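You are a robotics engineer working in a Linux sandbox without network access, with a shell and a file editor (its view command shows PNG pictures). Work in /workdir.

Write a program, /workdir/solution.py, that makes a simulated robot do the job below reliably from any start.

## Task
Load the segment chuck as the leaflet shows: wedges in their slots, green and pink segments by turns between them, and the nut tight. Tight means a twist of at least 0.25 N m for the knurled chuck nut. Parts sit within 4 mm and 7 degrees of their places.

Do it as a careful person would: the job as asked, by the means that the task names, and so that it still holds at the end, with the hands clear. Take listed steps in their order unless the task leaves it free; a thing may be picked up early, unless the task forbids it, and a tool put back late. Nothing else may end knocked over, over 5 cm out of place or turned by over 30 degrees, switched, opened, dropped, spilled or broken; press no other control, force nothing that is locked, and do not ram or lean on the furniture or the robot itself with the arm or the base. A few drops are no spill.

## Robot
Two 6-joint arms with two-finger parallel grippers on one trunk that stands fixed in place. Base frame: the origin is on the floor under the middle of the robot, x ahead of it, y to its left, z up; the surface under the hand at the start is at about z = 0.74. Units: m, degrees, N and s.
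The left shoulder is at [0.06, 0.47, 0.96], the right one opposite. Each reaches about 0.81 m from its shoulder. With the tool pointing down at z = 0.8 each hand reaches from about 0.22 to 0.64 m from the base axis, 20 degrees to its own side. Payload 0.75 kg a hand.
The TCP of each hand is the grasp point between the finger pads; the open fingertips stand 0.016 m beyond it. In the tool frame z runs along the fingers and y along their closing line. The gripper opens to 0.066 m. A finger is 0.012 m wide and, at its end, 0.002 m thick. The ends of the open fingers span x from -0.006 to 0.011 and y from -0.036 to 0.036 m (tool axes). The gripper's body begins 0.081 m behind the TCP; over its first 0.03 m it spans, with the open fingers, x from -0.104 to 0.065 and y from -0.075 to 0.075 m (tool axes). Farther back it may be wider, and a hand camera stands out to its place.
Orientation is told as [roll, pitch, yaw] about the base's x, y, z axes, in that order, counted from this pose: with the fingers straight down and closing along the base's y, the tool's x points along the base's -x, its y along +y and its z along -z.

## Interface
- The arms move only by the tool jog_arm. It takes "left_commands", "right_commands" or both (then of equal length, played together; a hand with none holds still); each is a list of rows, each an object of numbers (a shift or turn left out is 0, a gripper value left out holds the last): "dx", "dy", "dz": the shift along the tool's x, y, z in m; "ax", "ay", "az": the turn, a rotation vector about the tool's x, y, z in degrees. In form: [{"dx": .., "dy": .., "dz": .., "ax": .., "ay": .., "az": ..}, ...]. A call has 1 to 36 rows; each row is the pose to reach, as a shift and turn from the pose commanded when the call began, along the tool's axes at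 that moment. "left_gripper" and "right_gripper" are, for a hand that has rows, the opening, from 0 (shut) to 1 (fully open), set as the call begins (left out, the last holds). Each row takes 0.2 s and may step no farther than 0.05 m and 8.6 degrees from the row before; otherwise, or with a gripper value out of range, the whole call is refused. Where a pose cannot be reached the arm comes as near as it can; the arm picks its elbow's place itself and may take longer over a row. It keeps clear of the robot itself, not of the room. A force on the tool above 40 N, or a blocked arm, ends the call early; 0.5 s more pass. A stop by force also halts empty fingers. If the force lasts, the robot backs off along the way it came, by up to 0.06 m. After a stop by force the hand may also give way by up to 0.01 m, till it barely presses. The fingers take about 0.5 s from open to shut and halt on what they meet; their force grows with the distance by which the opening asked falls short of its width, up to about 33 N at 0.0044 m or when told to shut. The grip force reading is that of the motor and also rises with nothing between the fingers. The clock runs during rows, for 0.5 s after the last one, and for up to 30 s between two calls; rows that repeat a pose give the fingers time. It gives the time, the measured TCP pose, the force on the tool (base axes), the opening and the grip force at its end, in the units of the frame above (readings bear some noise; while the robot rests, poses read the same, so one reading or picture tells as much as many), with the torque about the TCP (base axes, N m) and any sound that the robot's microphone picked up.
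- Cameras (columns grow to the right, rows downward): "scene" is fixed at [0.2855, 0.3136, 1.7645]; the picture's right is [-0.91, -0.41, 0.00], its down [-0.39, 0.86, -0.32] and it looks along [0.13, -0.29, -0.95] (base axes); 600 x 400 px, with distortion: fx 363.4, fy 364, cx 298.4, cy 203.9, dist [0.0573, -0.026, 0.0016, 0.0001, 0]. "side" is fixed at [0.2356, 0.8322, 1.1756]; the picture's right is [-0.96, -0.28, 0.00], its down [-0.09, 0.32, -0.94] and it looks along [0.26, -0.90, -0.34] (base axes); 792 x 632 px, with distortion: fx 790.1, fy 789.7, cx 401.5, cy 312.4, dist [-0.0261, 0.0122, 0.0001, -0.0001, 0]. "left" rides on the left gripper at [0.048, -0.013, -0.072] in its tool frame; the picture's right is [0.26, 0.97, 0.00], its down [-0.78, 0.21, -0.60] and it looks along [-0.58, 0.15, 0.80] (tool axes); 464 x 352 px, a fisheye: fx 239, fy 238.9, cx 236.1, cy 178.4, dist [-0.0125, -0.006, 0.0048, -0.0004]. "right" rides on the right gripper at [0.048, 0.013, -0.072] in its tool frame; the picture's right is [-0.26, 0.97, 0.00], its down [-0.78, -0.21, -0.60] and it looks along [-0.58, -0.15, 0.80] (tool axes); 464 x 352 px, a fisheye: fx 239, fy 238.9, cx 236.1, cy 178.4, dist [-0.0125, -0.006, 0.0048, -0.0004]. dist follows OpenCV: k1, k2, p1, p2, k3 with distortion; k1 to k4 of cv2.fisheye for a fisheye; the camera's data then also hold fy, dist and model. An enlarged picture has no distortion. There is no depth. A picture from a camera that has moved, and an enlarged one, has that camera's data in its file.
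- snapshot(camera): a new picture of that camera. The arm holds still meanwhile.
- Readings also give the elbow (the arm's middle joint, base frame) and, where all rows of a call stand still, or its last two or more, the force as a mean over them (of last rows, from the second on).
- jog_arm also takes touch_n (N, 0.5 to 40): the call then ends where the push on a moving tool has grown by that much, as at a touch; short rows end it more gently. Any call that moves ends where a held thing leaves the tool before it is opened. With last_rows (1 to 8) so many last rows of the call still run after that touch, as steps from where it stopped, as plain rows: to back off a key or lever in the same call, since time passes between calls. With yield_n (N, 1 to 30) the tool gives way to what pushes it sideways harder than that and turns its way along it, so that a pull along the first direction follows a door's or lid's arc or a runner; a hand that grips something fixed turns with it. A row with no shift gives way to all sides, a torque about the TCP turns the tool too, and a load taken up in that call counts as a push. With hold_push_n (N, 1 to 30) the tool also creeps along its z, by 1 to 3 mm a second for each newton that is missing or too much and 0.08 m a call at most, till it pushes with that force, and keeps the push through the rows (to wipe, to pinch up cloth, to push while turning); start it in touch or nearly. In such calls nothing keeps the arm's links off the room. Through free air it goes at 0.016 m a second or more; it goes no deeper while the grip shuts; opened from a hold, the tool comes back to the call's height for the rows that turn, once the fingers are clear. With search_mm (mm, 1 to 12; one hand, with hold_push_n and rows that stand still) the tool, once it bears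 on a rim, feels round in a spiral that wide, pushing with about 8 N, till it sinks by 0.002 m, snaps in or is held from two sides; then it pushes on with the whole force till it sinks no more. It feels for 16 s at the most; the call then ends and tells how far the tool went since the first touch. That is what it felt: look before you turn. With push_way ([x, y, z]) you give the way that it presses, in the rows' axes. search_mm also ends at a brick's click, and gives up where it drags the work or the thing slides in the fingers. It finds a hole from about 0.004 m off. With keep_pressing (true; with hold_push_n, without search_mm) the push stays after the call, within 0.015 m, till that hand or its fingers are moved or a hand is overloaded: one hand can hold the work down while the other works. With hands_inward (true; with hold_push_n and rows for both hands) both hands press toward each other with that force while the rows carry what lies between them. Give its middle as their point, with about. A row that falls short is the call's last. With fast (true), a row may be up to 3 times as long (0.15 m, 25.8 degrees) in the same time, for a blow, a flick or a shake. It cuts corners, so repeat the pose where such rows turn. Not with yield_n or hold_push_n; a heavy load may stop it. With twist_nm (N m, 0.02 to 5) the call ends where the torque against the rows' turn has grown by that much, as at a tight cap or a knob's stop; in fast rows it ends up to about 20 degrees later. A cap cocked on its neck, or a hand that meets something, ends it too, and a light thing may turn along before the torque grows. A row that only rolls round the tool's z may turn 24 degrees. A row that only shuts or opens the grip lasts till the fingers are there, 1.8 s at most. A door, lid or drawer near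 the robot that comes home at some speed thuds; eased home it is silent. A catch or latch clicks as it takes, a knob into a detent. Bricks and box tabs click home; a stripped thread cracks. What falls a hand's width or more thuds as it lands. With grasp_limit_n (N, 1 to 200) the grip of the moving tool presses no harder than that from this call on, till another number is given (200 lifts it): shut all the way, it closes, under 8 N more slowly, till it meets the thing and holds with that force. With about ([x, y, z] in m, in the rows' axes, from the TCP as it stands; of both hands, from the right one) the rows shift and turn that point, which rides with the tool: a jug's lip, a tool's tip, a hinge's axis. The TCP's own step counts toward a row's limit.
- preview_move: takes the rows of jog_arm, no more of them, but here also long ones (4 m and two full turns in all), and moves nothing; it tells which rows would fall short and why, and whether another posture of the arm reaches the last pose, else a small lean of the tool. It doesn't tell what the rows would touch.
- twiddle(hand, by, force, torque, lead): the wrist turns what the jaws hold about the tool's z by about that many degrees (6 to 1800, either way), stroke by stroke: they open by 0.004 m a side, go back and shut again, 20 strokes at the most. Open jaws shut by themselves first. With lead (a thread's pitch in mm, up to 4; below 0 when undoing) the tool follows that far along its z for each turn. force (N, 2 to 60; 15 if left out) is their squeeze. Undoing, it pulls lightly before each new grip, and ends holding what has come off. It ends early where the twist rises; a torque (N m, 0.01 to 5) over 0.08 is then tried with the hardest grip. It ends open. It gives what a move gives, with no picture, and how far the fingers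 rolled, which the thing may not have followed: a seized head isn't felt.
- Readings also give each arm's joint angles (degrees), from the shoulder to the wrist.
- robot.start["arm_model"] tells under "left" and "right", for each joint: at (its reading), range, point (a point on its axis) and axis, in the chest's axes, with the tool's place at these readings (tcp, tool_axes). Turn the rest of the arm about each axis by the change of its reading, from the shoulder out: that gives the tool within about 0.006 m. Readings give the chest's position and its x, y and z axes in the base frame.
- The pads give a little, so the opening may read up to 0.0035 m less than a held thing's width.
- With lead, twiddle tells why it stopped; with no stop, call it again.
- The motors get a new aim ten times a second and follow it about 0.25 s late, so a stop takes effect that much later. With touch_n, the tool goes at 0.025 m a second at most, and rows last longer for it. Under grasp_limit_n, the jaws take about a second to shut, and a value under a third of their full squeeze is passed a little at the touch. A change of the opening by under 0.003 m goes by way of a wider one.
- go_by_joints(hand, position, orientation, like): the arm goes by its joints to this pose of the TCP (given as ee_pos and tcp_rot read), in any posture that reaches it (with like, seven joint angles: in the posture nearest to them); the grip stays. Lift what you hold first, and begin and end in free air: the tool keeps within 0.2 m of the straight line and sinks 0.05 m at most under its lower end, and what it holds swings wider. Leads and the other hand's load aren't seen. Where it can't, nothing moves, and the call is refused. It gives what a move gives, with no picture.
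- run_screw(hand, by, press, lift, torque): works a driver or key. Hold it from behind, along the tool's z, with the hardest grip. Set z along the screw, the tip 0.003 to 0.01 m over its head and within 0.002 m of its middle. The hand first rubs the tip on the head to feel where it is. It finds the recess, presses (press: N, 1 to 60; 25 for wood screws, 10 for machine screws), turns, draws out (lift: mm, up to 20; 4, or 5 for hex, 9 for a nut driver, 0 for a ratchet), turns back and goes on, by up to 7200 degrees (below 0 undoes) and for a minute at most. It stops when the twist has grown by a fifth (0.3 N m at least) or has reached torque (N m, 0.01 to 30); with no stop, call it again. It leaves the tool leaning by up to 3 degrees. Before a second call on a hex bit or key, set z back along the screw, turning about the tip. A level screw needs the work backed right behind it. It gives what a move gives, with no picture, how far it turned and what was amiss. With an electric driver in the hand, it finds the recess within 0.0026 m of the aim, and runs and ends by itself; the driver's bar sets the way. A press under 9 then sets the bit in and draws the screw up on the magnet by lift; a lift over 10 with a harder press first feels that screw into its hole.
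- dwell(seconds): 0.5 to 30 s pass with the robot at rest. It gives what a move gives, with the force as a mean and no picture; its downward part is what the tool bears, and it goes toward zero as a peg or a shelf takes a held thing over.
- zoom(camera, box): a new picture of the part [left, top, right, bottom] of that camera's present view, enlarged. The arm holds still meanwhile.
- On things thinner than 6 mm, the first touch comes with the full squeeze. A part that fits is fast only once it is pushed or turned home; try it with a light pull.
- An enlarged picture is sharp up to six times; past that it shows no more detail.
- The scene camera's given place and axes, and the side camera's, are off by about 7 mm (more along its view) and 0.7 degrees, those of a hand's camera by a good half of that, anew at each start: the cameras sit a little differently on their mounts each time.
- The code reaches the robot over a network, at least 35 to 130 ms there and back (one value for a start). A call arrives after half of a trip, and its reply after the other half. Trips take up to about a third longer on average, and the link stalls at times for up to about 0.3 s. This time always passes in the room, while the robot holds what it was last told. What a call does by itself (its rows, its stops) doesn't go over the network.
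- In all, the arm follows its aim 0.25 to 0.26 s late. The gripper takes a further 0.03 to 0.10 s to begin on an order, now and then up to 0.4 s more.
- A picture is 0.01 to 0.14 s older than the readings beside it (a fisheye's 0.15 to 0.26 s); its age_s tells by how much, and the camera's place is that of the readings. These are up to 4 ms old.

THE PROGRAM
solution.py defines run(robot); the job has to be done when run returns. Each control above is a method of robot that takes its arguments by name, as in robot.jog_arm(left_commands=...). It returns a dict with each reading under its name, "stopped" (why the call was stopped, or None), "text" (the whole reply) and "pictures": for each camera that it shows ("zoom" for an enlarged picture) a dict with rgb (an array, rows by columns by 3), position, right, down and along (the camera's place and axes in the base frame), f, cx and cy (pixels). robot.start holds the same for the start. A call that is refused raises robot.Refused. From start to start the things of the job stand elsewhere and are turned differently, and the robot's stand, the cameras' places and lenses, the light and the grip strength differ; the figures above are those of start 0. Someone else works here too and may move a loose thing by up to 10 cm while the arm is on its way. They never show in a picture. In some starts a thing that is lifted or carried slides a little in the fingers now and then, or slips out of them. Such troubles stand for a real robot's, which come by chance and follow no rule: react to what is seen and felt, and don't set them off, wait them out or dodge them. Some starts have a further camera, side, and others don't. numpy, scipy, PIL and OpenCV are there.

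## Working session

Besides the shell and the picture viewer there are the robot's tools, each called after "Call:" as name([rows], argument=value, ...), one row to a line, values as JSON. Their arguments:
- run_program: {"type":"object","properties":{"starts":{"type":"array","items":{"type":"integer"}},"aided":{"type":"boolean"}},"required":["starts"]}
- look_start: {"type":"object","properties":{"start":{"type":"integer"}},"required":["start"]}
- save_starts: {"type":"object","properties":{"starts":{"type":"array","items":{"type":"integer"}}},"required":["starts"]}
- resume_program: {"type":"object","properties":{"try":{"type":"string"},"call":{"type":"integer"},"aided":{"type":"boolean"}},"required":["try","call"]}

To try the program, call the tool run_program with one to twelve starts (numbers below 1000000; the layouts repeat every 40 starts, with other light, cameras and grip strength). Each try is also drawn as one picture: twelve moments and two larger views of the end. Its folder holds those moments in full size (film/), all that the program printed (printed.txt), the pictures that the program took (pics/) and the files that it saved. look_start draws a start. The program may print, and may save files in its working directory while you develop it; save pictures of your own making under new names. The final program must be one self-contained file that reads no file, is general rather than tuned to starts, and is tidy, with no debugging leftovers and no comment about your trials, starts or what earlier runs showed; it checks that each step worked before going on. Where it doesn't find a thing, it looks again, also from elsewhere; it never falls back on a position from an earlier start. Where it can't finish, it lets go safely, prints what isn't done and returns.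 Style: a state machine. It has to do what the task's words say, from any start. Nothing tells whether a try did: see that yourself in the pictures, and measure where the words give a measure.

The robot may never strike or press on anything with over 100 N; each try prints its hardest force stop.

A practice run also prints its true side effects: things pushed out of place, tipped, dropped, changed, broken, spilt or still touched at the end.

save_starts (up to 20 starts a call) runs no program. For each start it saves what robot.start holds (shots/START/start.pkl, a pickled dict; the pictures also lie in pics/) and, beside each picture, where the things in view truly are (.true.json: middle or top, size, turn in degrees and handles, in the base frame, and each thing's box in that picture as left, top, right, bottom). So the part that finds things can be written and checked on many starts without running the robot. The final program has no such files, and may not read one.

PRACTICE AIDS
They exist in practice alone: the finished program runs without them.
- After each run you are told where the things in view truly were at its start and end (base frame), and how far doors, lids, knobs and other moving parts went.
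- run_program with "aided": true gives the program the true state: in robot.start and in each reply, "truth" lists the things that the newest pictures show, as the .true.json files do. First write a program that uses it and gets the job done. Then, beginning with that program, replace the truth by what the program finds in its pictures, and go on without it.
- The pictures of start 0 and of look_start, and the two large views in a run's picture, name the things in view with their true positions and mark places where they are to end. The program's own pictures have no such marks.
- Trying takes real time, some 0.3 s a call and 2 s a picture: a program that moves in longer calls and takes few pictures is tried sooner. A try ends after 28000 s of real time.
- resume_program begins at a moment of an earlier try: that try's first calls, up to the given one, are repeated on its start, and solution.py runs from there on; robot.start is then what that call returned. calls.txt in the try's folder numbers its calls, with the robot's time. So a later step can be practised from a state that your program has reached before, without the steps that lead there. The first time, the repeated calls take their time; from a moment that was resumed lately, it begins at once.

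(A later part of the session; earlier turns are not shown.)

```bash
cd /workdir; ls; wc -l src/*.py dev/*.py; ls runs
```

```text
dev
pics
runs
shots
solution.py
src
start0
survey.py
survey2.py
tmp
    86 src/a_geom.py
   220 src/b_shapes.py
   210 src/c_view.py
    55 src/d_kin.py
   198 src/e_arm.py
   121 src/f_bench.py
    64 src/g_look.py
   262 src/h_plan.py
   233 src/k_job.py
    28 dev/armdata.py
    41 dev/base0.py
     6 dev/build.py
    15 dev/cams.py
    39 dev/e1.py
    22 dev/e2.py
    35 dev/e3.py
    20 dev/e4.py
    23 dev/e5.py
    49 dev/finger.py
    89 dev/geo.py
    85 dev/hooks.py
    18 dev/joints.py
    17 dev/ld.py
     8 dev/lk.py
    11 dev/mont.py
    26 dev/simplan.py
    22 dev/t.py
    20 dev/truth_survey.py
    81 dev/v0.py
  2104 total
003_start0
004_start17
005_start1
005_start10
006_start16
006_start24
006_start28
006_start6
007_start40
007_start41
007_start53
007_start63
008_start41
008_start53
010_start40
010_start41
010_start53
010_start63
```

```bash
cd /workdir; cat src/a_geom.py src/b_shapes.py src/c_view.py
```

```text
import itertools
from collections import namedtuple
from functools import cached_property, lru_cache

import cv2
import numpy as np
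from scipy.optimize import linear_sum_assignment
from scipy.spatial.transform import Rotation

MM = 1e-3
DEG = np.pi / 180
UP = np.array([0.0, 0.0, 1.0])
TABLE_Z = 0.74


# ---------------------------------------------------------------- poses

def rot(vector):
    return cv2.Rodrigues(np.asarray(vector, float))[0]


def rot_vector(R):
    return Rotation.from_matrix(R).as_rotvec()


def pose(p=(0, 0, 0), R=None):
    T = np.eye(4)
    T[:3, 3] = p
    if R is not None:
        T[:3, :3] = R
    return T


def flat_pose(x, y, yaw=0.0, z=TABLE_Z):
    return pose((x, y, z), rot(UP * yaw))


def inverse(T):
    return np.linalg.inv(T)


def apply(T, points):
    return np.asarray(points) @ T[:3, :3].T + T[:3, 3]


def shifted(T, shift):
    T = T.copy()
    T[..., :3, 3] += shift
    return T


def nudged(T, step):
    """T after a shift and a turn (six numbers) along its own axes."""
    return T @ pose(step[:3], rot(step[3:]))


def difference(A, B):
    """The step along A's axes that leads from A to B."""
    D = inverse(A) @ B
    return np.r_[D[:3, 3], rot_vector(D[:3, :3])]


def blend(A, B, share):
    return nudged(A, difference(A, B) * share)


def yaw_of(T):
    return np.arctan2(T[1, 0], T[0, 0])


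def norm(v):
    return np.linalg.norm(v, axis=-1)


def unit(v):
    return v / np.maximum(norm(v), 1e-12)[..., None]


def wrap(angle, period=2 * np.pi):
    return (angle + period / 2) % period - period / 2


def heading(angle):
    return np.stack([np.cos(angle), np.sin(angle), 0 * angle], -1)


# ---------------------------------------------------------------- shapes

class Shape:
    """A thing's visible edges and the convex solids that it is made of, in its own frame."""

    def __init__(self, spacing):
        self.spacing = spacing
        self.edges = np.zeros((0, 14))   # point, direction, two face normals, chamfer, rounded
        self.cylinders = []              # radius, bottom, top
        self.solids = []                 # face normals, face offsets, corners
        self.basin = None                # inner radius, height of a rim round a hollow

    def add_edge(self, a, b, face_a, face_b, chamfer=0.0, rounded=False):
        count = max(1, round(norm(b - a) / self.spacing))
        points = a + np.outer((np.arange(count) + 0.5) / count, b - a)
        rest = np.r_[unit(b - a), face_a, face_b, chamfer, rounded]
        self.edges = np.r_[self.edges, np.c_[points, np.tile(rest, (count, 1))]]

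    def add_circle(self, radius, z, flat, side, chamfer=0.0):
        """flat is +1 for a top edge, 0 for a foot; side is +1 for an outer wall, -1 for a bore."""
        count = max(20, round(2 * np.pi * radius / self.spacing))
        angles = np.arange(count) * 2 * np.pi / count
        out = heading(angles)
        face = np.tile(UP * flat, (count, 1)) if flat else out * side
        self.edges = np.r_[self.edges, np.c_[out * radius + UP * z, heading(angles + np.pi / 2), face,
                                             out * side, np.full(count, chamfer), np.zeros(count)]]

    def add_solid(self, low, high):
        """The solid between two level polygons that run anticlockwise; gives its side normals."""
        sides = unit(np.cross(np.roll(low, -1, 0) - low, high - low))
        normals = np.r_[sides, [UP, -UP]]
        offsets = np.r_[(sides * low).sum(1), high[0, 2], -low[0, 2]]
        self.solids.append((normals, offsets, np.r_[low, high]))
        return sides

    def add_prism(self, outline, bottom, top, chamfer=0.0, sides=None, floor=False):
        low, high = (np.c_[outline, np.full(len(outline), z)] for z in (bottom, top))
        normals = self.add_solid(low, high)
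        for i in range(len(low)) if sides is None else sides:
            j = (i + 1) % len(low)
            self.add_edge(high[i], high[j], UP, normals[i], chamfer)
            self.add_edge(low[i], low[j], normals[i] if floor else -UP, normals[i], 0 if floor else chamfer)
            if not floor:
                rounded = normals[i - 1] @ normals[i] > 0.9
                self.add_edge(low[i], high[i], normals[i - 1], normals[i], 0 if rounded else chamfer, rounded)

    def add_cylinder(self, radius, bottom, top, chamfer, solid=True):
        self.add_circle(radius, top, 1, 1, chamfer)
        self.add_circle(radius, bottom, 0, 1)
        self.cylinders.append((radius, bottom, top - chamfer))
        if solid:
            ring = heading(np.arange(20) * np.pi / 10) * radius
            self.add_solid(ring + UP * bottom, ring + UP * top)

    @cached_property
    def corners(self):
        ring = heading(np.arange(36) * 10 * DEG) * CHUCK_RADIUS
        rim = [ring, ring + UP * RIM_TOP] if self.basin else []
        return np.concatenate([solid[2] for solid in self.solids] + rim)

    @cached_property
    def middle(self):
        return (self.corners.min(0) + self.corners.max(0)) / 2

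    @cached_property
    def radius(self):
        return norm(self.corners - self.middle).max()

    def facing_edges(self, eye):
        """Points, directions and, on the outline, outward normals of the edges that face the eye."""
        E = self.edges
        points, along, a, b, chamfer = E[:, :3], E[:, 3:6], E[:, 6:9], E[:, 9:12], E[:, 12:13]
        sight = unit(eye - points)
        sees_a, sees_b = (a * sight).sum(1) > 0, (b * sight).sum(1) > 0
        outline = sees_a ^ sees_b
        keep = np.where(E[:, 13] > 0, outline, sees_a | sees_b)
        out = unit(np.cross(along, sight))
        out *= np.sign((out * (a + b)).sum(1))[:, None]
        share = np.where(outline, (out * (a - b)).sum(1) > 0, 0.5)[:, None]
        points = points - chamfer * (share * b + (1 - share) * a)
        found = [np.c_[points, along, out * (outline | ((a * b).sum(1) > 0.999))[:, None]][keep]]
        for radius, bottom, top in self.cylinders:
            if norm(eye[:2]) > radius:
                for sign in (-1, 1):
                    side = heading(np.arctan2(eye[1], eye[0]) + sign * np.arccos(radius / norm(eye[:2])))
                    zs = np.arange(bottom + self.spacing / 2, top, self.spacing)
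                    found.append(np.c_[side * radius + np.outer(zs, UP), np.tile(np.r_[UP, side], (len(zs), 1))])
        found = np.concatenate(found)
        return found[:, :3], found[:, 3:6], found[:, 6:]

    def hides(self, points, eye, margin):
        """Which points the shape, grown by the margin, hides from the eye."""
        sight = unit(eye - points)
        reach = norm(eye - points)
        start = points + sight * 1.5 * MM
        hidden = np.zeros(len(points), bool)
        for normals, offsets, _ in self.solids:
            slope = sight @ normals.T
            t = (offsets + margin - start @ normals.T) / np.where(abs(slope) < 1e-9, 1e-9, slope)
            hidden |= np.where(slope < 0, t, 0).max(1) < np.minimum(np.where(slope >= 0, t, 9).min(1), reach)
        if self.basin:
            inner, top = self.basin
            rise = np.maximum(sight[:, 2], 1e-6)
            at_top = norm((start + sight * ((top - start[:, 2]) / rise)[:, None])[:, :2])
            inside = norm(points[:, :2]) < inner + MM
            beyond = norm(points[:, :2]) > CHUCK_RADIUS + MM
            hidden |= (points[:, 2] < top - 3 * MM) & np.where(inside, at_top > inner + MM,
                                                               beyond & (at_top < CHUCK_RADIUS))
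        return hidden

    def distance(self, points):
        """A lower bound of each point's distance from the shape; below zero inside it."""
        gaps = [(points @ normals.T - offsets).max(1) for normals, offsets, _ in self.solids]
        if self.basin:
            inner, top = self.basin
            radius = norm(points[:, :2])
            gaps.append(np.max([inner - radius, radius - CHUCK_RADIUS, points[:, 2] - top], 0))
            gaps.append(np.maximum(radius - CHUCK_RADIUS, points[:, 2] - FLOOR))
        return np.min(gaps, 0)


FINGERTIP = 0.016
CHUCK_RADIUS = 0.100
FLOOR, STAR_TOP, RIM_TOP, STUD_TOP = 0.0163, 0.0283, 0.038, 0.094
HEIGHT = {"chuck": STUD_TOP, "wedge": 0.030, "green": 0.085, "pink": 0.085,
          "plate": 0.026, "collar": 0.009, "nut": 0.019}


def chuck_shape():
    shape = Shape(3.5 * MM)
    shape.add_cylinder(CHUCK_RADIUS, MM, RIM_TOP, 2 * MM, solid=False)
    shape.add_circle(0.092, RIM_TOP, 1, -1, 1.6 * MM)
    shape.add_circle(0.092, FLOOR, 0, -1)
    shape.basin = (0.092, RIM_TOP)
    hub = []
    for k in range(6):
        this, following = (rot(UP * n * np.pi / 3)[:2, :2] for n in (k, k + 1))
        land = [this @ (0.0377, 0.0077), this @ (0.0668, 0.0115),
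                following @ (0.0668, -0.0115), following @ (0.0377, -0.0077)]
        shape.add_prism(land, FLOOR, STAR_TOP, sides=range(3), floor=True)
        hub += [this @ (0.0377, -0.0077), land[0]]
    shape.add_prism(hub, FLOOR, STAR_TOP, sides=range(0, 12, 2), floor=True)
    shape.add_cylinder(0.0059, STAR_TOP, STUD_TOP, MM)
    return shape


def wedge_shape():
    shape = Shape(2.5 * MM)
    shape.add_prism([(-0.0255, -0.0065), (0.0255, -0.0133), (0.0255, 0.0133), (-0.0255, 0.0065)],
                    0, HEIGHT["wedge"], 0.4 * MM)
    return shape


def segment_shape():
    shape = Shape(3 * MM)
    angles = np.linspace(-1, 1, 9) * np.arcsin(0.032 / 0.088)
    arc = heading(angles)[:, :2] * 0.088 + (0.0131 - 0.088, 0)
    shape.add_prism([(-0.0131, -0.0237), *arc, (-0.0131, 0.0237)], 0, HEIGHT["green"], 0.5 * MM)
    return shape


def ring_shape(steps, bore, spacing):
    shape = Shape(spacing)
    for radius, bottom, top in steps:
        shape.add_cylinder(radius, bottom, top, 0.8 * MM)
    shape.add_circle(bore, steps[-1][2], 1, -1, 0.8 * MM)
    return shape


def finger_outline(side, rise):
    """A finger's section so far behind its tip; side is the sign of its y, and y = 0 is the pad."""
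    near, far = 0.0079 + 0.211 * rise, -0.0022 - 0.33 * rise
    low, high = sorted((side * (0.0003 + 0.09 * rise), side * (0.0019 + 0.407 * rise)))
    return np.array([(x, y, FINGERTIP - rise) for x, y in ((far, low), (near, low), (near, high), (far, high))])


def finger_shape(side):
    shape = Shape(1.5 * MM)
    tip, middle = finger_outline(side, 0.0), finger_outline(side, 0.04)
    normals = shape.add_solid(finger_outline(side, 0.055), tip)
    for i in range(4):
        shape.add_edge(tip[i], tip[(i + 1) % 4], UP, normals[i], rounded=True)
        shape.add_edge(tip[i], middle[i], normals[i - 1], normals[i], rounded=True)
    root = finger_outline(side, 0.06) + np.outer((-1, 1, 1, -1), (0.007, 0, 0)) + UP * 0.014
    shape.add_solid(root - UP * 0.05, root)
    return shape


SHAPES = {
    "chuck": chuck_shape(), "wedge": wedge_shape(), "green": segment_shape(), "pink": segment_shape(),
    "plate": ring_shape([(0.056, 0.0004, 0.008), (0.019, 0.008, 0.026)], 0.0063, 3 * MM),
    "collar": ring_shape([(0.015, 0.0004, 0.009)], 0.0064, 1.5 * MM),
    "nut": ring_shape([(0.0212, 0.006, 0.019)], 0.0061, 2 * MM),
}
FINGERS = {side: finger_shape(side) for side in (-1, 1)}


class Body:
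    """A shape at a pose."""

    def __init__(self, kind, T, shape=None):
        self.kind = kind
        self.T = T
        self.shape = shape or SHAPES[kind]

    @property
    def middle(self):
        return apply(self.T, self.shape.middle)

    def at(self, T):
        return Body(self.kind, T, self.shape)

    def distance(self, points):
        return self.shape.distance(apply(inverse(self.T), points))


def finger_bodies(tool, gap):
    return [Body("finger", tool @ pose((0, side * gap / 2, 0)), FINGERS[side]) for side in (-1, 1)]


# ---------------------------------------------------------------- pictures and pose fitting

class View:
    """One picture, its lens, the camera's pose as told, and the bodies that ride with the camera."""

    def __init__(self, picture, riders=()):
        self.riders = list(riders)
        self.rgb = np.ascontiguousarray(picture["rgb"])
        self.focus = np.array([picture["f"], picture.get("fy", picture["f"])])
        self.centre = np.array([picture["cx"], picture["cy"]])
        self.model = picture.get("model")
        self.k = picture.get("dist")
        self.size = np.array(self.rgb.shape[1::-1])
        u, _, vt = np.linalg.svd(np.array([picture["right"], picture["down"], picture["along"]]).T)
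        self.told = pose(picture["position"], u @ vt)
        self.tones = cv2.GaussianBlur(np.sqrt(self.rgb.astype(np.float32) + 8), (0, 0), 0.6)

    def project(self, X):
        k = self.k
        if self.model == "fisheye":
            radius = norm(X[..., :2]) + 1e-12
            angle = np.arctan2(radius, X[..., 2])
            a2 = np.minimum(angle * angle, 2.5)
            x = X[..., :2] * (angle * (1 + a2 * (k[0] + a2 * (k[1] + a2 * (k[2] + a2 * k[3])))) / radius)[..., None]
        else:
            x = X[..., :2] / np.maximum(X[..., 2:], 1e-3)
            if self.model:
                a, b = x[..., 0], x[..., 1]
                r2 = np.minimum(a * a + b * b, 1.5)
                x = x * (1 + r2 * (k[0] + r2 * (k[1] + r2 * k[4])))[..., None] + np.stack(
                    [2 * k[2] * a * b + k[3] * (r2 + 2 * a * a), k[2] * (r2 + 2 * b * b) + 2 * k[3] * a * b], -1)
        return x * self.focus + self.centre

    def rays(self, pixels):
        """Unit directions, in the camera's frame, of what these pixels show."""
        x = (pixels - self.centre) / self.focus
        for _ in range(6):
            if self.model == "fisheye":
                angle = norm(x)[..., None] + 1e-9
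                rays = np.concatenate([x * np.sin(angle) / angle, np.cos(angle)], -1)
            else:
                rays = unit(np.concatenate([x, np.ones_like(x[..., :1])], -1))
            x = x + (pixels - self.project(rays)) / self.focus
        return rays

    def on_plane(self, camera, pixels, z):
        rays = self.rays(pixels) @ camera[:3, :3].T
        return camera[:3, 3] + rays * ((z - camera[2, 3]) / np.minimum(rays[..., 2:], -1e-3))

    def shows(self, pixels, border=3):
        inside = ((pixels > border) & (pixels < self.size - 1 - border)).all(-1)
        if self.model == "fisheye":
            inside &= norm((pixels - self.centre) / self.focus) < 0.98
        return inside

    def edge_candidates(self, pixels, normals, reach):
        """Offsets along each normal, and strengths, of the strongest edges near each pixel."""
        offsets = np.arange(-reach - 1, reach + 1.1, 0.5)
        line = pixels[:, None] + offsets[None, :, None] * normals[:, None]
        aside = (normals[:, ::-1] * (-1, 1))[:, None]
        profile = sum(sample(self.tones, line + aside * n, cv2.INTER_CUBIC) for n in (-1.2, 0, 1.2)) / 3
        slope = norm(profile[:, 2:] - profile[:, :-2])
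        before, here, after = slope[:, :-2], slope[:, 1:-1], slope[:, 2:]
        strength = np.where((here > before) & (here >= after), here, 0)
        place = offsets[2:-2] + 0.25 * (before - after) / np.minimum(before - 2 * here + after, -1e-6)
        best = np.argsort(-strength, 1)[:, :4]
        strength = np.take_along_axis(strength, best, 1)
        return np.where(strength > 0, np.take_along_axis(place, best, 1), 0), strength


def sample(image, pixels, method=cv2.INTER_LINEAR):
    """Values of an image at a grid (rows, columns, 2) of pixels."""
    return cv2.remap(image, pixels.astype(np.float32), None, method, borderMode=cv2.BORDER_REPLICATE)


def unhidden(points, eye, bodies, own=None):
    """Which of these points (base frame) no body hides from the eye."""
    free = np.ones(len(points), bool)
    sight = unit(points - eye)
    for other in bodies:
        test = free & (norm(np.cross(sight, other.middle - eye)) < other.shape.radius + 2 * MM)
        if test.any():
            back = inverse(other.T)
            margin = -0.3 * MM if other is own else 1.2 * MM if other.kind == "finger" else 0.2 * MM
            free[test] = ~other.shape.hides(apply(back, points[test]), apply(back, eye), margin)
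    return free


def visible_edges(view, camera, body, bodies):
    points, along, out = body.shape.facing_edges(apply(inverse(body.T), camera[:3, 3]))
    keep = view.shows(view.project(apply(inverse(camera) @ body.T, points)))
    others = [b for b in bodies if b is not body and not (b.kind == body.kind == "finger")]
    others += [b.at(camera @ b.T) for b in view.riders]
    keep[keep] = unhidden(apply(body.T, points[keep]), camera[:3, 3], [body] + others, body)
    return points[keep], along[keep], out[keep]


def image_normals(view, X, along):
    pixels = view.project(X)
    return pixels, unit(view.project(X + along * 1e-4) - pixels)[:, ::-1] * (1, -1)


Fit = namedtuple("Fit", "camera bodies support counts covariance")
STEP_DOWN = (7, 5, 3.5, 2.5, 2.5)
EDGE_FLOOR, EDGE_FULL = 0.12, 0.8


def fit_edges(view, camera, camera_spread, bodies, spreads, blockers=(), reaches=STEP_DOWN, anchors=None):
    """Moves the camera and the bodies until their edges lie on the picture's.

    A spread is a matrix whose columns are the steps (see nudged) that count as one standard deviation
    from the anchor; the anchors are the camera's pose and the bodies' poses, the given ones by default.
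    """
    anchors = anchors or [camera] + [b.T for b in bodies]
    spreads = [camera_spread] + list(spreads)
    poses = [camera] + [b.T for b in bodies]
    ends = np.cumsum([0] + [s.shape[1] for s in spreads])
    blocks = [slice(a, b) for a, b in zip(ends, ends[1:])]
    x = np.concatenate([np.linalg.pinv(s) @ difference(a, T) for s, a, T in zip(spreads, anchors, poses)])
    for turn, reach in enumerate(reaches):
        placed = [b.at(T) for b, T in zip(bodies, poses[1:])]
        if turn in (0, len(reaches) - 2):
            edges = [visible_edges(view, poses[0], b, placed + list(blockers)) for b in placed]
        matches = {}
        for i, (points, along, _) in enumerate(edges):
            if len(points):
                T = inverse(poses[0]) @ poses[i + 1]
                pixels, normals = image_normals(view, apply(T, points), along @ T[:3, :3].T)
                matches[i] = (points, pixels, normals, *view.edge_candidates(pixels, normals, reach))
        support, counts = np.zeros(len(bodies)), np.zeros(len(bodies))
        for width in np.array([0.5, 0.4, 0.3]) * reach:
            H, g = np.eye(len(x)), -x.copy()
            for i, (points, pixels, normals, offsets, strength) in matches.items():
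                T = inverse(poses[0]) @ poses[i + 1]
                X = apply(T, points)
                now = view.project(X)
                slope = np.stack([((view.project(X + e * 1e-5) - now) * normals).sum(1) for e in np.eye(3)], 1) / 1e-5
                miss = offsets - ((now - pixels) * normals).sum(1)[:, None]
                trust = np.clip((strength - EDGE_FLOOR) / (EDGE_FULL - EDGE_FLOOR), 0, 1)
                trust *= 0.5 + 0.5 * strength / (strength.max(1, keepdims=True) + 1e-9)
                weight = trust * np.exp(-0.5 * (miss / width) ** 2)
                support[i], counts[i] = np.sqrt(weight.max(1)).mean(), len(points)
                weight /= weight.sum(1, keepdims=True) + 0.15
                weight /= 4 * (0.3 + (0.4 * width) ** 2 + (0.2 * MM * norm(slope)[:, None]) ** 2)
                local = slope @ T[:3, :3]
                J = np.zeros((len(points), len(x)))
                J[:, blocks[0]] = -np.c_[slope, np.cross(X, slope)] @ spreads[0]
                J[:, blocks[i + 1]] = np.c_[local, np.cross(points, local)] @ spreads[i + 1]
                H += J.T @ (J * weight.sum(1)[:, None])
                g += J.T @ (weight * miss).sum(1)
            step = np.linalg.solve(H, g)
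            x += step
            poses = [nudged(T, s @ step[block]) for T, s, block in zip(poses, spreads, blocks)]
    covariance = camera_spread @ np.linalg.inv(H)[blocks[0], blocks[0]] @ camera_spread.T
    return Fit(poses[0], [b.at(T) for b, T in zip(bodies, poses[1:])], support, counts, covariance)


def spread(shift, turn, about=(0, 0, 0)):
    """A spread of so much shift and so much turn (a number or one for each axis) about a point."""
    S = np.diag(np.r_[np.broadcast_to(shift, 3), np.broadcast_to(turn, 3)].astype(float))
    S[:3, 3:] = np.cross(about, S[3:, 3:].T).T
    return S[:, abs(S).sum(0) > 0]


FIXED = np.zeros((6, 0))


def search_shift(view, camera, bodies, blockers, shifts, blur, count=1):
    """The camera's poses, of those shifted by the given steps, at which the most edges agree."""
    points, along = [], []
    for body in bodies:
        p, t, _ = visible_edges(view, camera, body, list(bodies) + list(blockers))
        points.append(apply(inverse(camera) @ body.T, p))
        along.append(t @ (camera[:3, :3].T @ body.T[:3, :3]).T)
    points, along = np.concatenate(points), np.concatenate(along)
    if len(points) < 10:
        return [camera]
    stride = 1 + len(points) // 350
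    points, along = points[::stride], along[::stride]
    normals = image_normals(view, points, along)[1]
    gx, gy = (cv2.Sobel(view.tones, -1, *d, scale=1 / 8) for d in ((1, 0), (0, 1)))
    field = np.dstack([(gx * gx - gy * gy).sum(2), (2 * gx * gy).sum(2)])
    field /= (norm(field) + 0.05)[..., None]
    field = cv2.GaussianBlur(field, (0, 0), blur)
    wanted = np.c_[normals[:, 0] ** 2 - normals[:, 1] ** 2, 2 * normals[:, 0] * normals[:, 1]]
    pixels = view.project(points[None] - (shifts @ camera[:3, :3])[:, None])
    scores = ((sample(field, pixels) * wanted).sum(2) * view.shows(pixels)).sum(1)
    found = []
    for _ in range(count):
        best = shifts[scores.argmax()]
        found.append(shifted(camera, best))
        scores[norm(shifts - best) < 0.3 * norm(shifts).max()] = -np.inf
    return found


def grid(half_widths, steps):
    axes = [np.arange(-round(w / s), round(w / s) + 1) * s
            for w, s in zip(np.broadcast_to(half_widths, 3), np.broadcast_to(steps, 3))]
    return np.array(list(itertools.product(*axes)))


def find_mount(view, mount, gap):
    """The hand camera's true pose in the tool frame, from the outline of the fingers."""
    fingers = finger_bodies(np.eye(4), gap)
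    starts = search_shift(view, mount, fingers, [], grid(7 * MM, MM), 1.5, 3)
    fits = [fit_edges(view, start, spread(3 * MM, 0.2 * DEG), fingers, [FIXED] * 2, reaches=(5, 4, 3, 2.5, 2.5),
                      anchors=[mount] + [f.T for f in fingers]) for start in starts]
    return max(fits, key=lambda fit: fit.support.sum())
```

```bash
cd /workdir; cat src/d_kin.py src/e_arm.py
```

```text
# ---------------------------------------------------------------- kinematics

class Chain:
    """An arm's six joints. Angles are in radians, signed so that both arms share one formula."""

    def __init__(self, model, chest):
        self.signs = np.where([1, 0, 0, 1, 0, 1], np.sign(model["axis"][0][2]), 1)
        points = np.array(model["point"]) + chest
        self.shoulder = points[1]
        upper = points[3] - points[1]
        self.upper = norm(upper)
        forward = np.cross(model["axis"][1], UP)
        self.bend = np.arctan2(upper @ forward, upper[2]) - model["at"][1] * DEG
        self.fore = norm(points[5] - points[3])
        self.hand = norm(np.array(model["tcp"]) + chest - points[5])
        self.limits = np.sort(np.delete(model["range"], 2, 0) * self.signs[:, None], 1) * DEG

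    def forward(self, q, with_axes=False):
        y = np.array([0.0, 1.0, 0.0])
        base = rot(UP * q[0])
        elbow = self.shoulder + base @ rot(y * (q[1] + self.bend)) @ UP * self.upper
        fore = base @ rot(y * (q[1] + q[2]))
        wrist = elbow + fore[:, 2] * self.fore
        rolled = fore @ rot(UP * q[3])
        R = rolled @ rot(y * q[4]) @ rot(UP * q[5])
        T = pose(wrist + R[:, 2] * self.hand, R)
        if not with_axes:
            return T
        axes = np.array([UP, base[:, 1], base[:, 1], fore[:, 2], rolled[:, 1], R[:, 2]])
        return T, axes, np.array([self.shoulder, self.shoulder, elbow, wrist, wrist, wrist])

    def jacobian(self, q):
        """The tool's step (see nudged) for each joint's turn."""
        T, axes, points = self.forward(q, True)
        return np.r_[T[:3, :3].T @ np.cross(axes, T[:3, 3] - points).T, T[:3, :3].T @ axes.T]

    def solve(self, T):
        """Joint angles for tool poses (..., 4, 4), elbow up, and the stretch that is left at the elbow (m)."""
        arm = T[..., :3, 3] - self.hand * T[..., :3, 2] - self.shoulder
        q0 = np.arctan2(arm[..., 1], arm[..., 0])
        length = norm(arm)
        slack = self.upper + self.fore - length
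        length = np.minimum(length, self.upper + self.fore - 1e-5)
        slope = np.arctan2(norm(arm[..., :2]), arm[..., 2])
        square = self.upper ** 2 - self.fore ** 2
        upper = slope - np.arccos(np.clip((length ** 2 + square) / (2 * length * self.upper), -1, 1))
        fore = slope + np.arccos(np.clip((length ** 2 - square) / (2 * length * self.fore), -1, 1))
        out = heading(q0)
        c, s = np.cos(fore)[..., None], np.sin(fore)[..., None]
        W = np.stack([c * out - s * UP, heading(q0 + np.pi / 2), s * out + c * UP], -2) @ T[..., :3, :3]
        q = np.stack([q0, upper - self.bend, fore - upper + self.bend, np.arctan2(W[..., 1, 2], W[..., 0, 2]),
                      np.arccos(np.clip(W[..., 2, 2], -1, 1)), np.arctan2(W[..., 2, 1], -W[..., 2, 0])], -1)
        return q, slack


# ---------------------------------------------------------------- arms

class Trouble(Exception):
    """A step did not go as it should."""


OPEN = 0.066
PLAY = np.array([0.25, 0.66, 0.32, 0.05, 0.05, 0.18]) * DEG   # half the lead that friction takes up
LEAST_TURN = np.array([0.04, 0.05, 0.05, 0, 0, 0.1]) * DEG     # a joint with less to do is left at rest
SCATTER = 0.12 * DEG                                           # of where a joint comes to rest
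STIFFNESS = np.array([80.0, 260.0, 220.0, 75.0, 140.0, 30.0])  # N m a radian
STEADY_ERRORS = np.r_[np.full(6, 2.2 * DEG), 8 * MM, 8 * MM, 2 * MM]
POSTURE_ERRORS = np.r_[np.full(3, 1.6 * MM), np.full(3, 0.5 * DEG)]
SLOW, FAST = 0.018, 0.04                                       # the longest steps of a row
EASE_IN, EASE_OUT = (0.2, 0.5, 0.8), (0.06, 0.12, 0.25, 0.45, 0.7)
ROW_KEYS = ("dx", "dy", "dz", "ax", "ay", "az")


def eased(length):
    """Shares of a way, one a row, that would take so many rows at full speed."""
    for count in itertools.count(1):
        speeds = np.minimum(np.r_[EASE_IN, np.ones(count)][:count], np.r_[EASE_OUT, np.ones(count)][count - 1::-1])
        if speeds.sum() >= length:
            return np.cumsum(speeds) / speeds.sum()


class Arm:
    """One arm: it learns from its camera how far its readings are off, and leads each joint by its friction."""

    def __init__(self, robot, side):
        self.robot, self.side = robot, side
        self.chain = Chain(robot.start["arm_model"][side], robot.start["chest position"])
        self.errors = np.zeros(15)       # joint offsets, shift of the base, step of the tool in this posture
        self.doubt = np.diag(np.r_[STEADY_ERRORS, POSTURE_ERRORS] ** 2)
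        self.load = None                 # the held body, in the tool frame
        self.q = None
        self.read(robot.start)
        self.command = self.q
        self.sag = np.zeros(6)           # the command's lead at which friction bears nothing
        self.sag_doubt = np.full(6, DEG ** 2)
        self.way = np.zeros(6)           # how each joint was last driven
        self.parked = False
        view = View(robot.start["pictures"][side])
        self.mount = find_mount(view, inverse(self.chain.forward(self.q)) @ view.told, self.gap).camera

    def read(self, reply):
        R = Rotation.from_euler("xyz", reply[self.side + "_tcp_rot"], degrees=True).as_matrix() * (-1, 1, -1)
        q = self.chain.solve(pose(reply[self.side + "_ee_pos"], R))[0]
        if self.q is not None:
            keep = np.r_[np.ones(9), np.full(6, np.exp(-norm(q - self.q) / (50 * DEG)))]
            self.errors *= keep
            self.doubt *= np.outer(keep, keep)
            self.doubt[9:, 9:] += np.diag(POSTURE_ERRORS ** 2) * (1 - keep[-1] ** 2)
        self.q, self.gap = q, reply[self.side + "_finger_gap"]

    def true_pose(self, q):
        return shifted(nudged(self.chain.forward(q + self.errors[:6]), self.errors[9:]), self.errors[6:9])

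    @property
    def tool(self):
        return self.true_pose(self.q)

    @property
    def camera(self):
        return self.tool @ self.mount

    def solve(self, tools):
        """Joint readings at which the tool truly has these poses, and the stretch that is left."""
        q, slack = self.chain.solve(shifted(tools, -self.errors[6:9]) @ inverse(nudged(pose(), self.errors[9:])))
        return q - self.errors[:6], slack

    def strain(self, tools):
        """How near these poses are to the end of the arm's reach: small is easy, infinite is beyond it."""
        q, slack = self.solve(tools)
        room = np.minimum(q - self.chain.limits[:, 0], self.chain.limits[:, 1] - q) / DEG
        room = np.min([room[..., 1] - 1, room[..., 5] - 5, q[..., 4] / DEG - 12, room[..., [0, 2, 3, 4]].min(-1) - 3], 0)
        return np.where((room > 0) & (slack > 4 * MM), 6 * np.exp(-abs(room) / 4) + 0.05 / abs(slack), np.inf)

    # -- what the camera teaches

    def camera_slopes(self):
        R, p = self.mount[:3, :3], self.mount[:3, 3]
        to_camera = np.block([[R.T, R.T @ np.cross(np.eye(3), p).T], [np.zeros((3, 3)), R.T]])
        return to_camera @ np.c_[self.chain.jacobian(self.q + self.errors[:6]),
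                                 np.r_[self.tool[:3, :3].T, np.zeros((3, 3))], np.eye(6)]

    def camera_spread(self):
        slopes = self.camera_slopes()
        return np.linalg.cholesky(slopes @ self.doubt @ slopes.T)

    def learn(self, fit):
        slopes = self.camera_slopes()
        before = slopes @ self.doubt @ slopes.T
        gain = self.doubt @ slopes.T @ np.linalg.inv(before)
        self.doubt -= gain @ (before - fit.covariance) @ gain.T
        self.doubt[9:, 9:] += np.diag((0.4 * POSTURE_ERRORS) ** 2)
        for _ in range(2):
            self.errors += gain @ difference(self.camera, fit.camera)

    def picture(self):
        return View(self.robot.snapshot(camera=self.side)["pictures"][self.side],
                    finger_bodies(inverse(self.mount), self.gap))

    # -- moving

    def send(self, commands, gap=None):
        """Runs the motors through these joint angles; a gap is set as they start."""
        fingers = {} if gap is None else {self.side + "_gripper": float(np.clip(gap / OPEN, 0, 1))}
        while len(commands):
            start = self.chain.forward(self.command)
            steps = [np.zeros(6)]
            while len(commands) and len(steps) <= 36 and norm(steps[-1][3:]) < 140 * DEG:
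                jump = difference(start, self.chain.forward(commands[0])) - steps[-1]
                share = 1 / max(1, np.ceil(norm(jump[:3]) / 0.049), np.ceil(norm(jump[3:]) / (8.4 * DEG)))
                self.command = self.command + (commands[0] - self.command) * share
                steps.append(difference(start, self.chain.forward(self.command)).round(9))
                commands = commands[1:] if share == 1 else commands
            rows = [dict(zip(ROW_KEYS, map(float, np.r_[step[:3], step[3:] / DEG]))) for step in steps[1:]]
            reply = self.robot.jog_arm(**{self.side + "_commands": rows}, **fingers)
            self.read(reply)
            fingers = {}
            if reply["stopped"]:
                self.command = self.q
                raise Trouble(f"the {self.side} arm {reply['stopped']}")

    def follow(self, path, gap=None, lead=0):
        """Moves the joints through these readings, each led by its friction in the way that it turns."""
        commands, last = [], self.q
        self.way = np.zeros(6)
        for q in path:
            turns = abs(q - last) > LEAST_TURN
            self.way = np.where(turns, np.sign(q - last), self.way)
            last = np.where(turns, q, last)
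            commands.append(np.clip(q + self.sag + PLAY * self.way + lead, *self.chain.limits.T))
        self.sag_doubt += (0.04 * DEG) ** 2 + (0.03 * norm(path[-1] - self.q)) ** 2
        self.parked = False
        self.send(commands, gap)

    def hang_free(self):
        """Learns the sag from where the joints came to rest, with nothing but friction holding them back."""
        lead = self.command - self.q
        gain = abs(self.way) * self.sag_doubt / (self.sag_doubt + SCATTER ** 2)
        self.sag += gain * (lead - PLAY * self.way - self.sag)
        self.sag = np.clip(self.sag, lead - PLAY - 2 * SCATTER, lead + PLAY + 2 * SCATTER)
        self.sag_doubt *= 1 - gain

    def relax(self):
        """Takes the push off the tool without moving it."""
        self.send(np.linspace(self.command, self.q + self.sag, 4)[1:])

    def within_reach(self, T):
        """The pose, drawn toward the shoulder as far as it is too distant."""
        inward = unit((self.chain.shoulder - T[:3, 3]) * (1, 1, 0))
        for _ in range(4):
            T = shifted(T, inward * max(0, 4 * MM - self.solve(T)[1]))
        return T

    def line(self, start, goal, stride):
        """Joint readings along a straight line, easing in and out."""
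        a, b = (self.solve(self.within_reach(T))[0] for T in (start, goal))
        samples = [self.true_pose(q) for q in np.linspace(a, b, 7)]
        turn = sum(norm(difference(A, B)[3:]) for A, B in zip(samples, samples[1:]))
        way = goal[:3, 3] - start[:3, 3]
        poses = [pose(start[:3, 3] + way * share, self.true_pose(a + (b - a) * share)[:3, :3])
                 for share in eased(max(norm(way) / stride, turn / (7 * DEG)))]
        return [self.solve(self.within_reach(T))[0] for T in poses]

    def path(self, goals, stride):
        return [q for start, goal in zip([self.tool, *goals], goals) for q in self.line(start, goal, stride)]

    def move(self, *goals, stride=SLOW, gap=None):
        """Goes through free air by way of these poses."""
        self.follow(self.path(goals, stride), gap)
        self.hang_free()

    def miss(self, goal, point=(0, 0, 0)):
        """How far the tool's point is from its goal; heights count by half and a degree counts as a millimetre."""
        shift = (apply(goal, point) - apply(self.tool, point)) * (1, 1, 0.5)
        return max(norm(shift), norm(difference(self.tool, goal)[3:]) / DEG * MM)

    def settle(self, goal, tolerance, point=(0, 0, 0), tries=2):
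        for _ in range(tries):
            if self.miss(goal, point) > tolerance:
                self.move(goal)

    def sink(self, goal):
        """Goes down to a pose that something may keep it from; gives the height that is left."""
        self.follow(self.path([goal], SLOW))
        left = (self.tool - goal)[2, 3]
        if left < 1.5 * MM:
            self.hang_free()
        return left

    def grip(self, gap):
        self.send([self.command], gap)
        self.sag_doubt += (0.5 * DEG) ** 2
```

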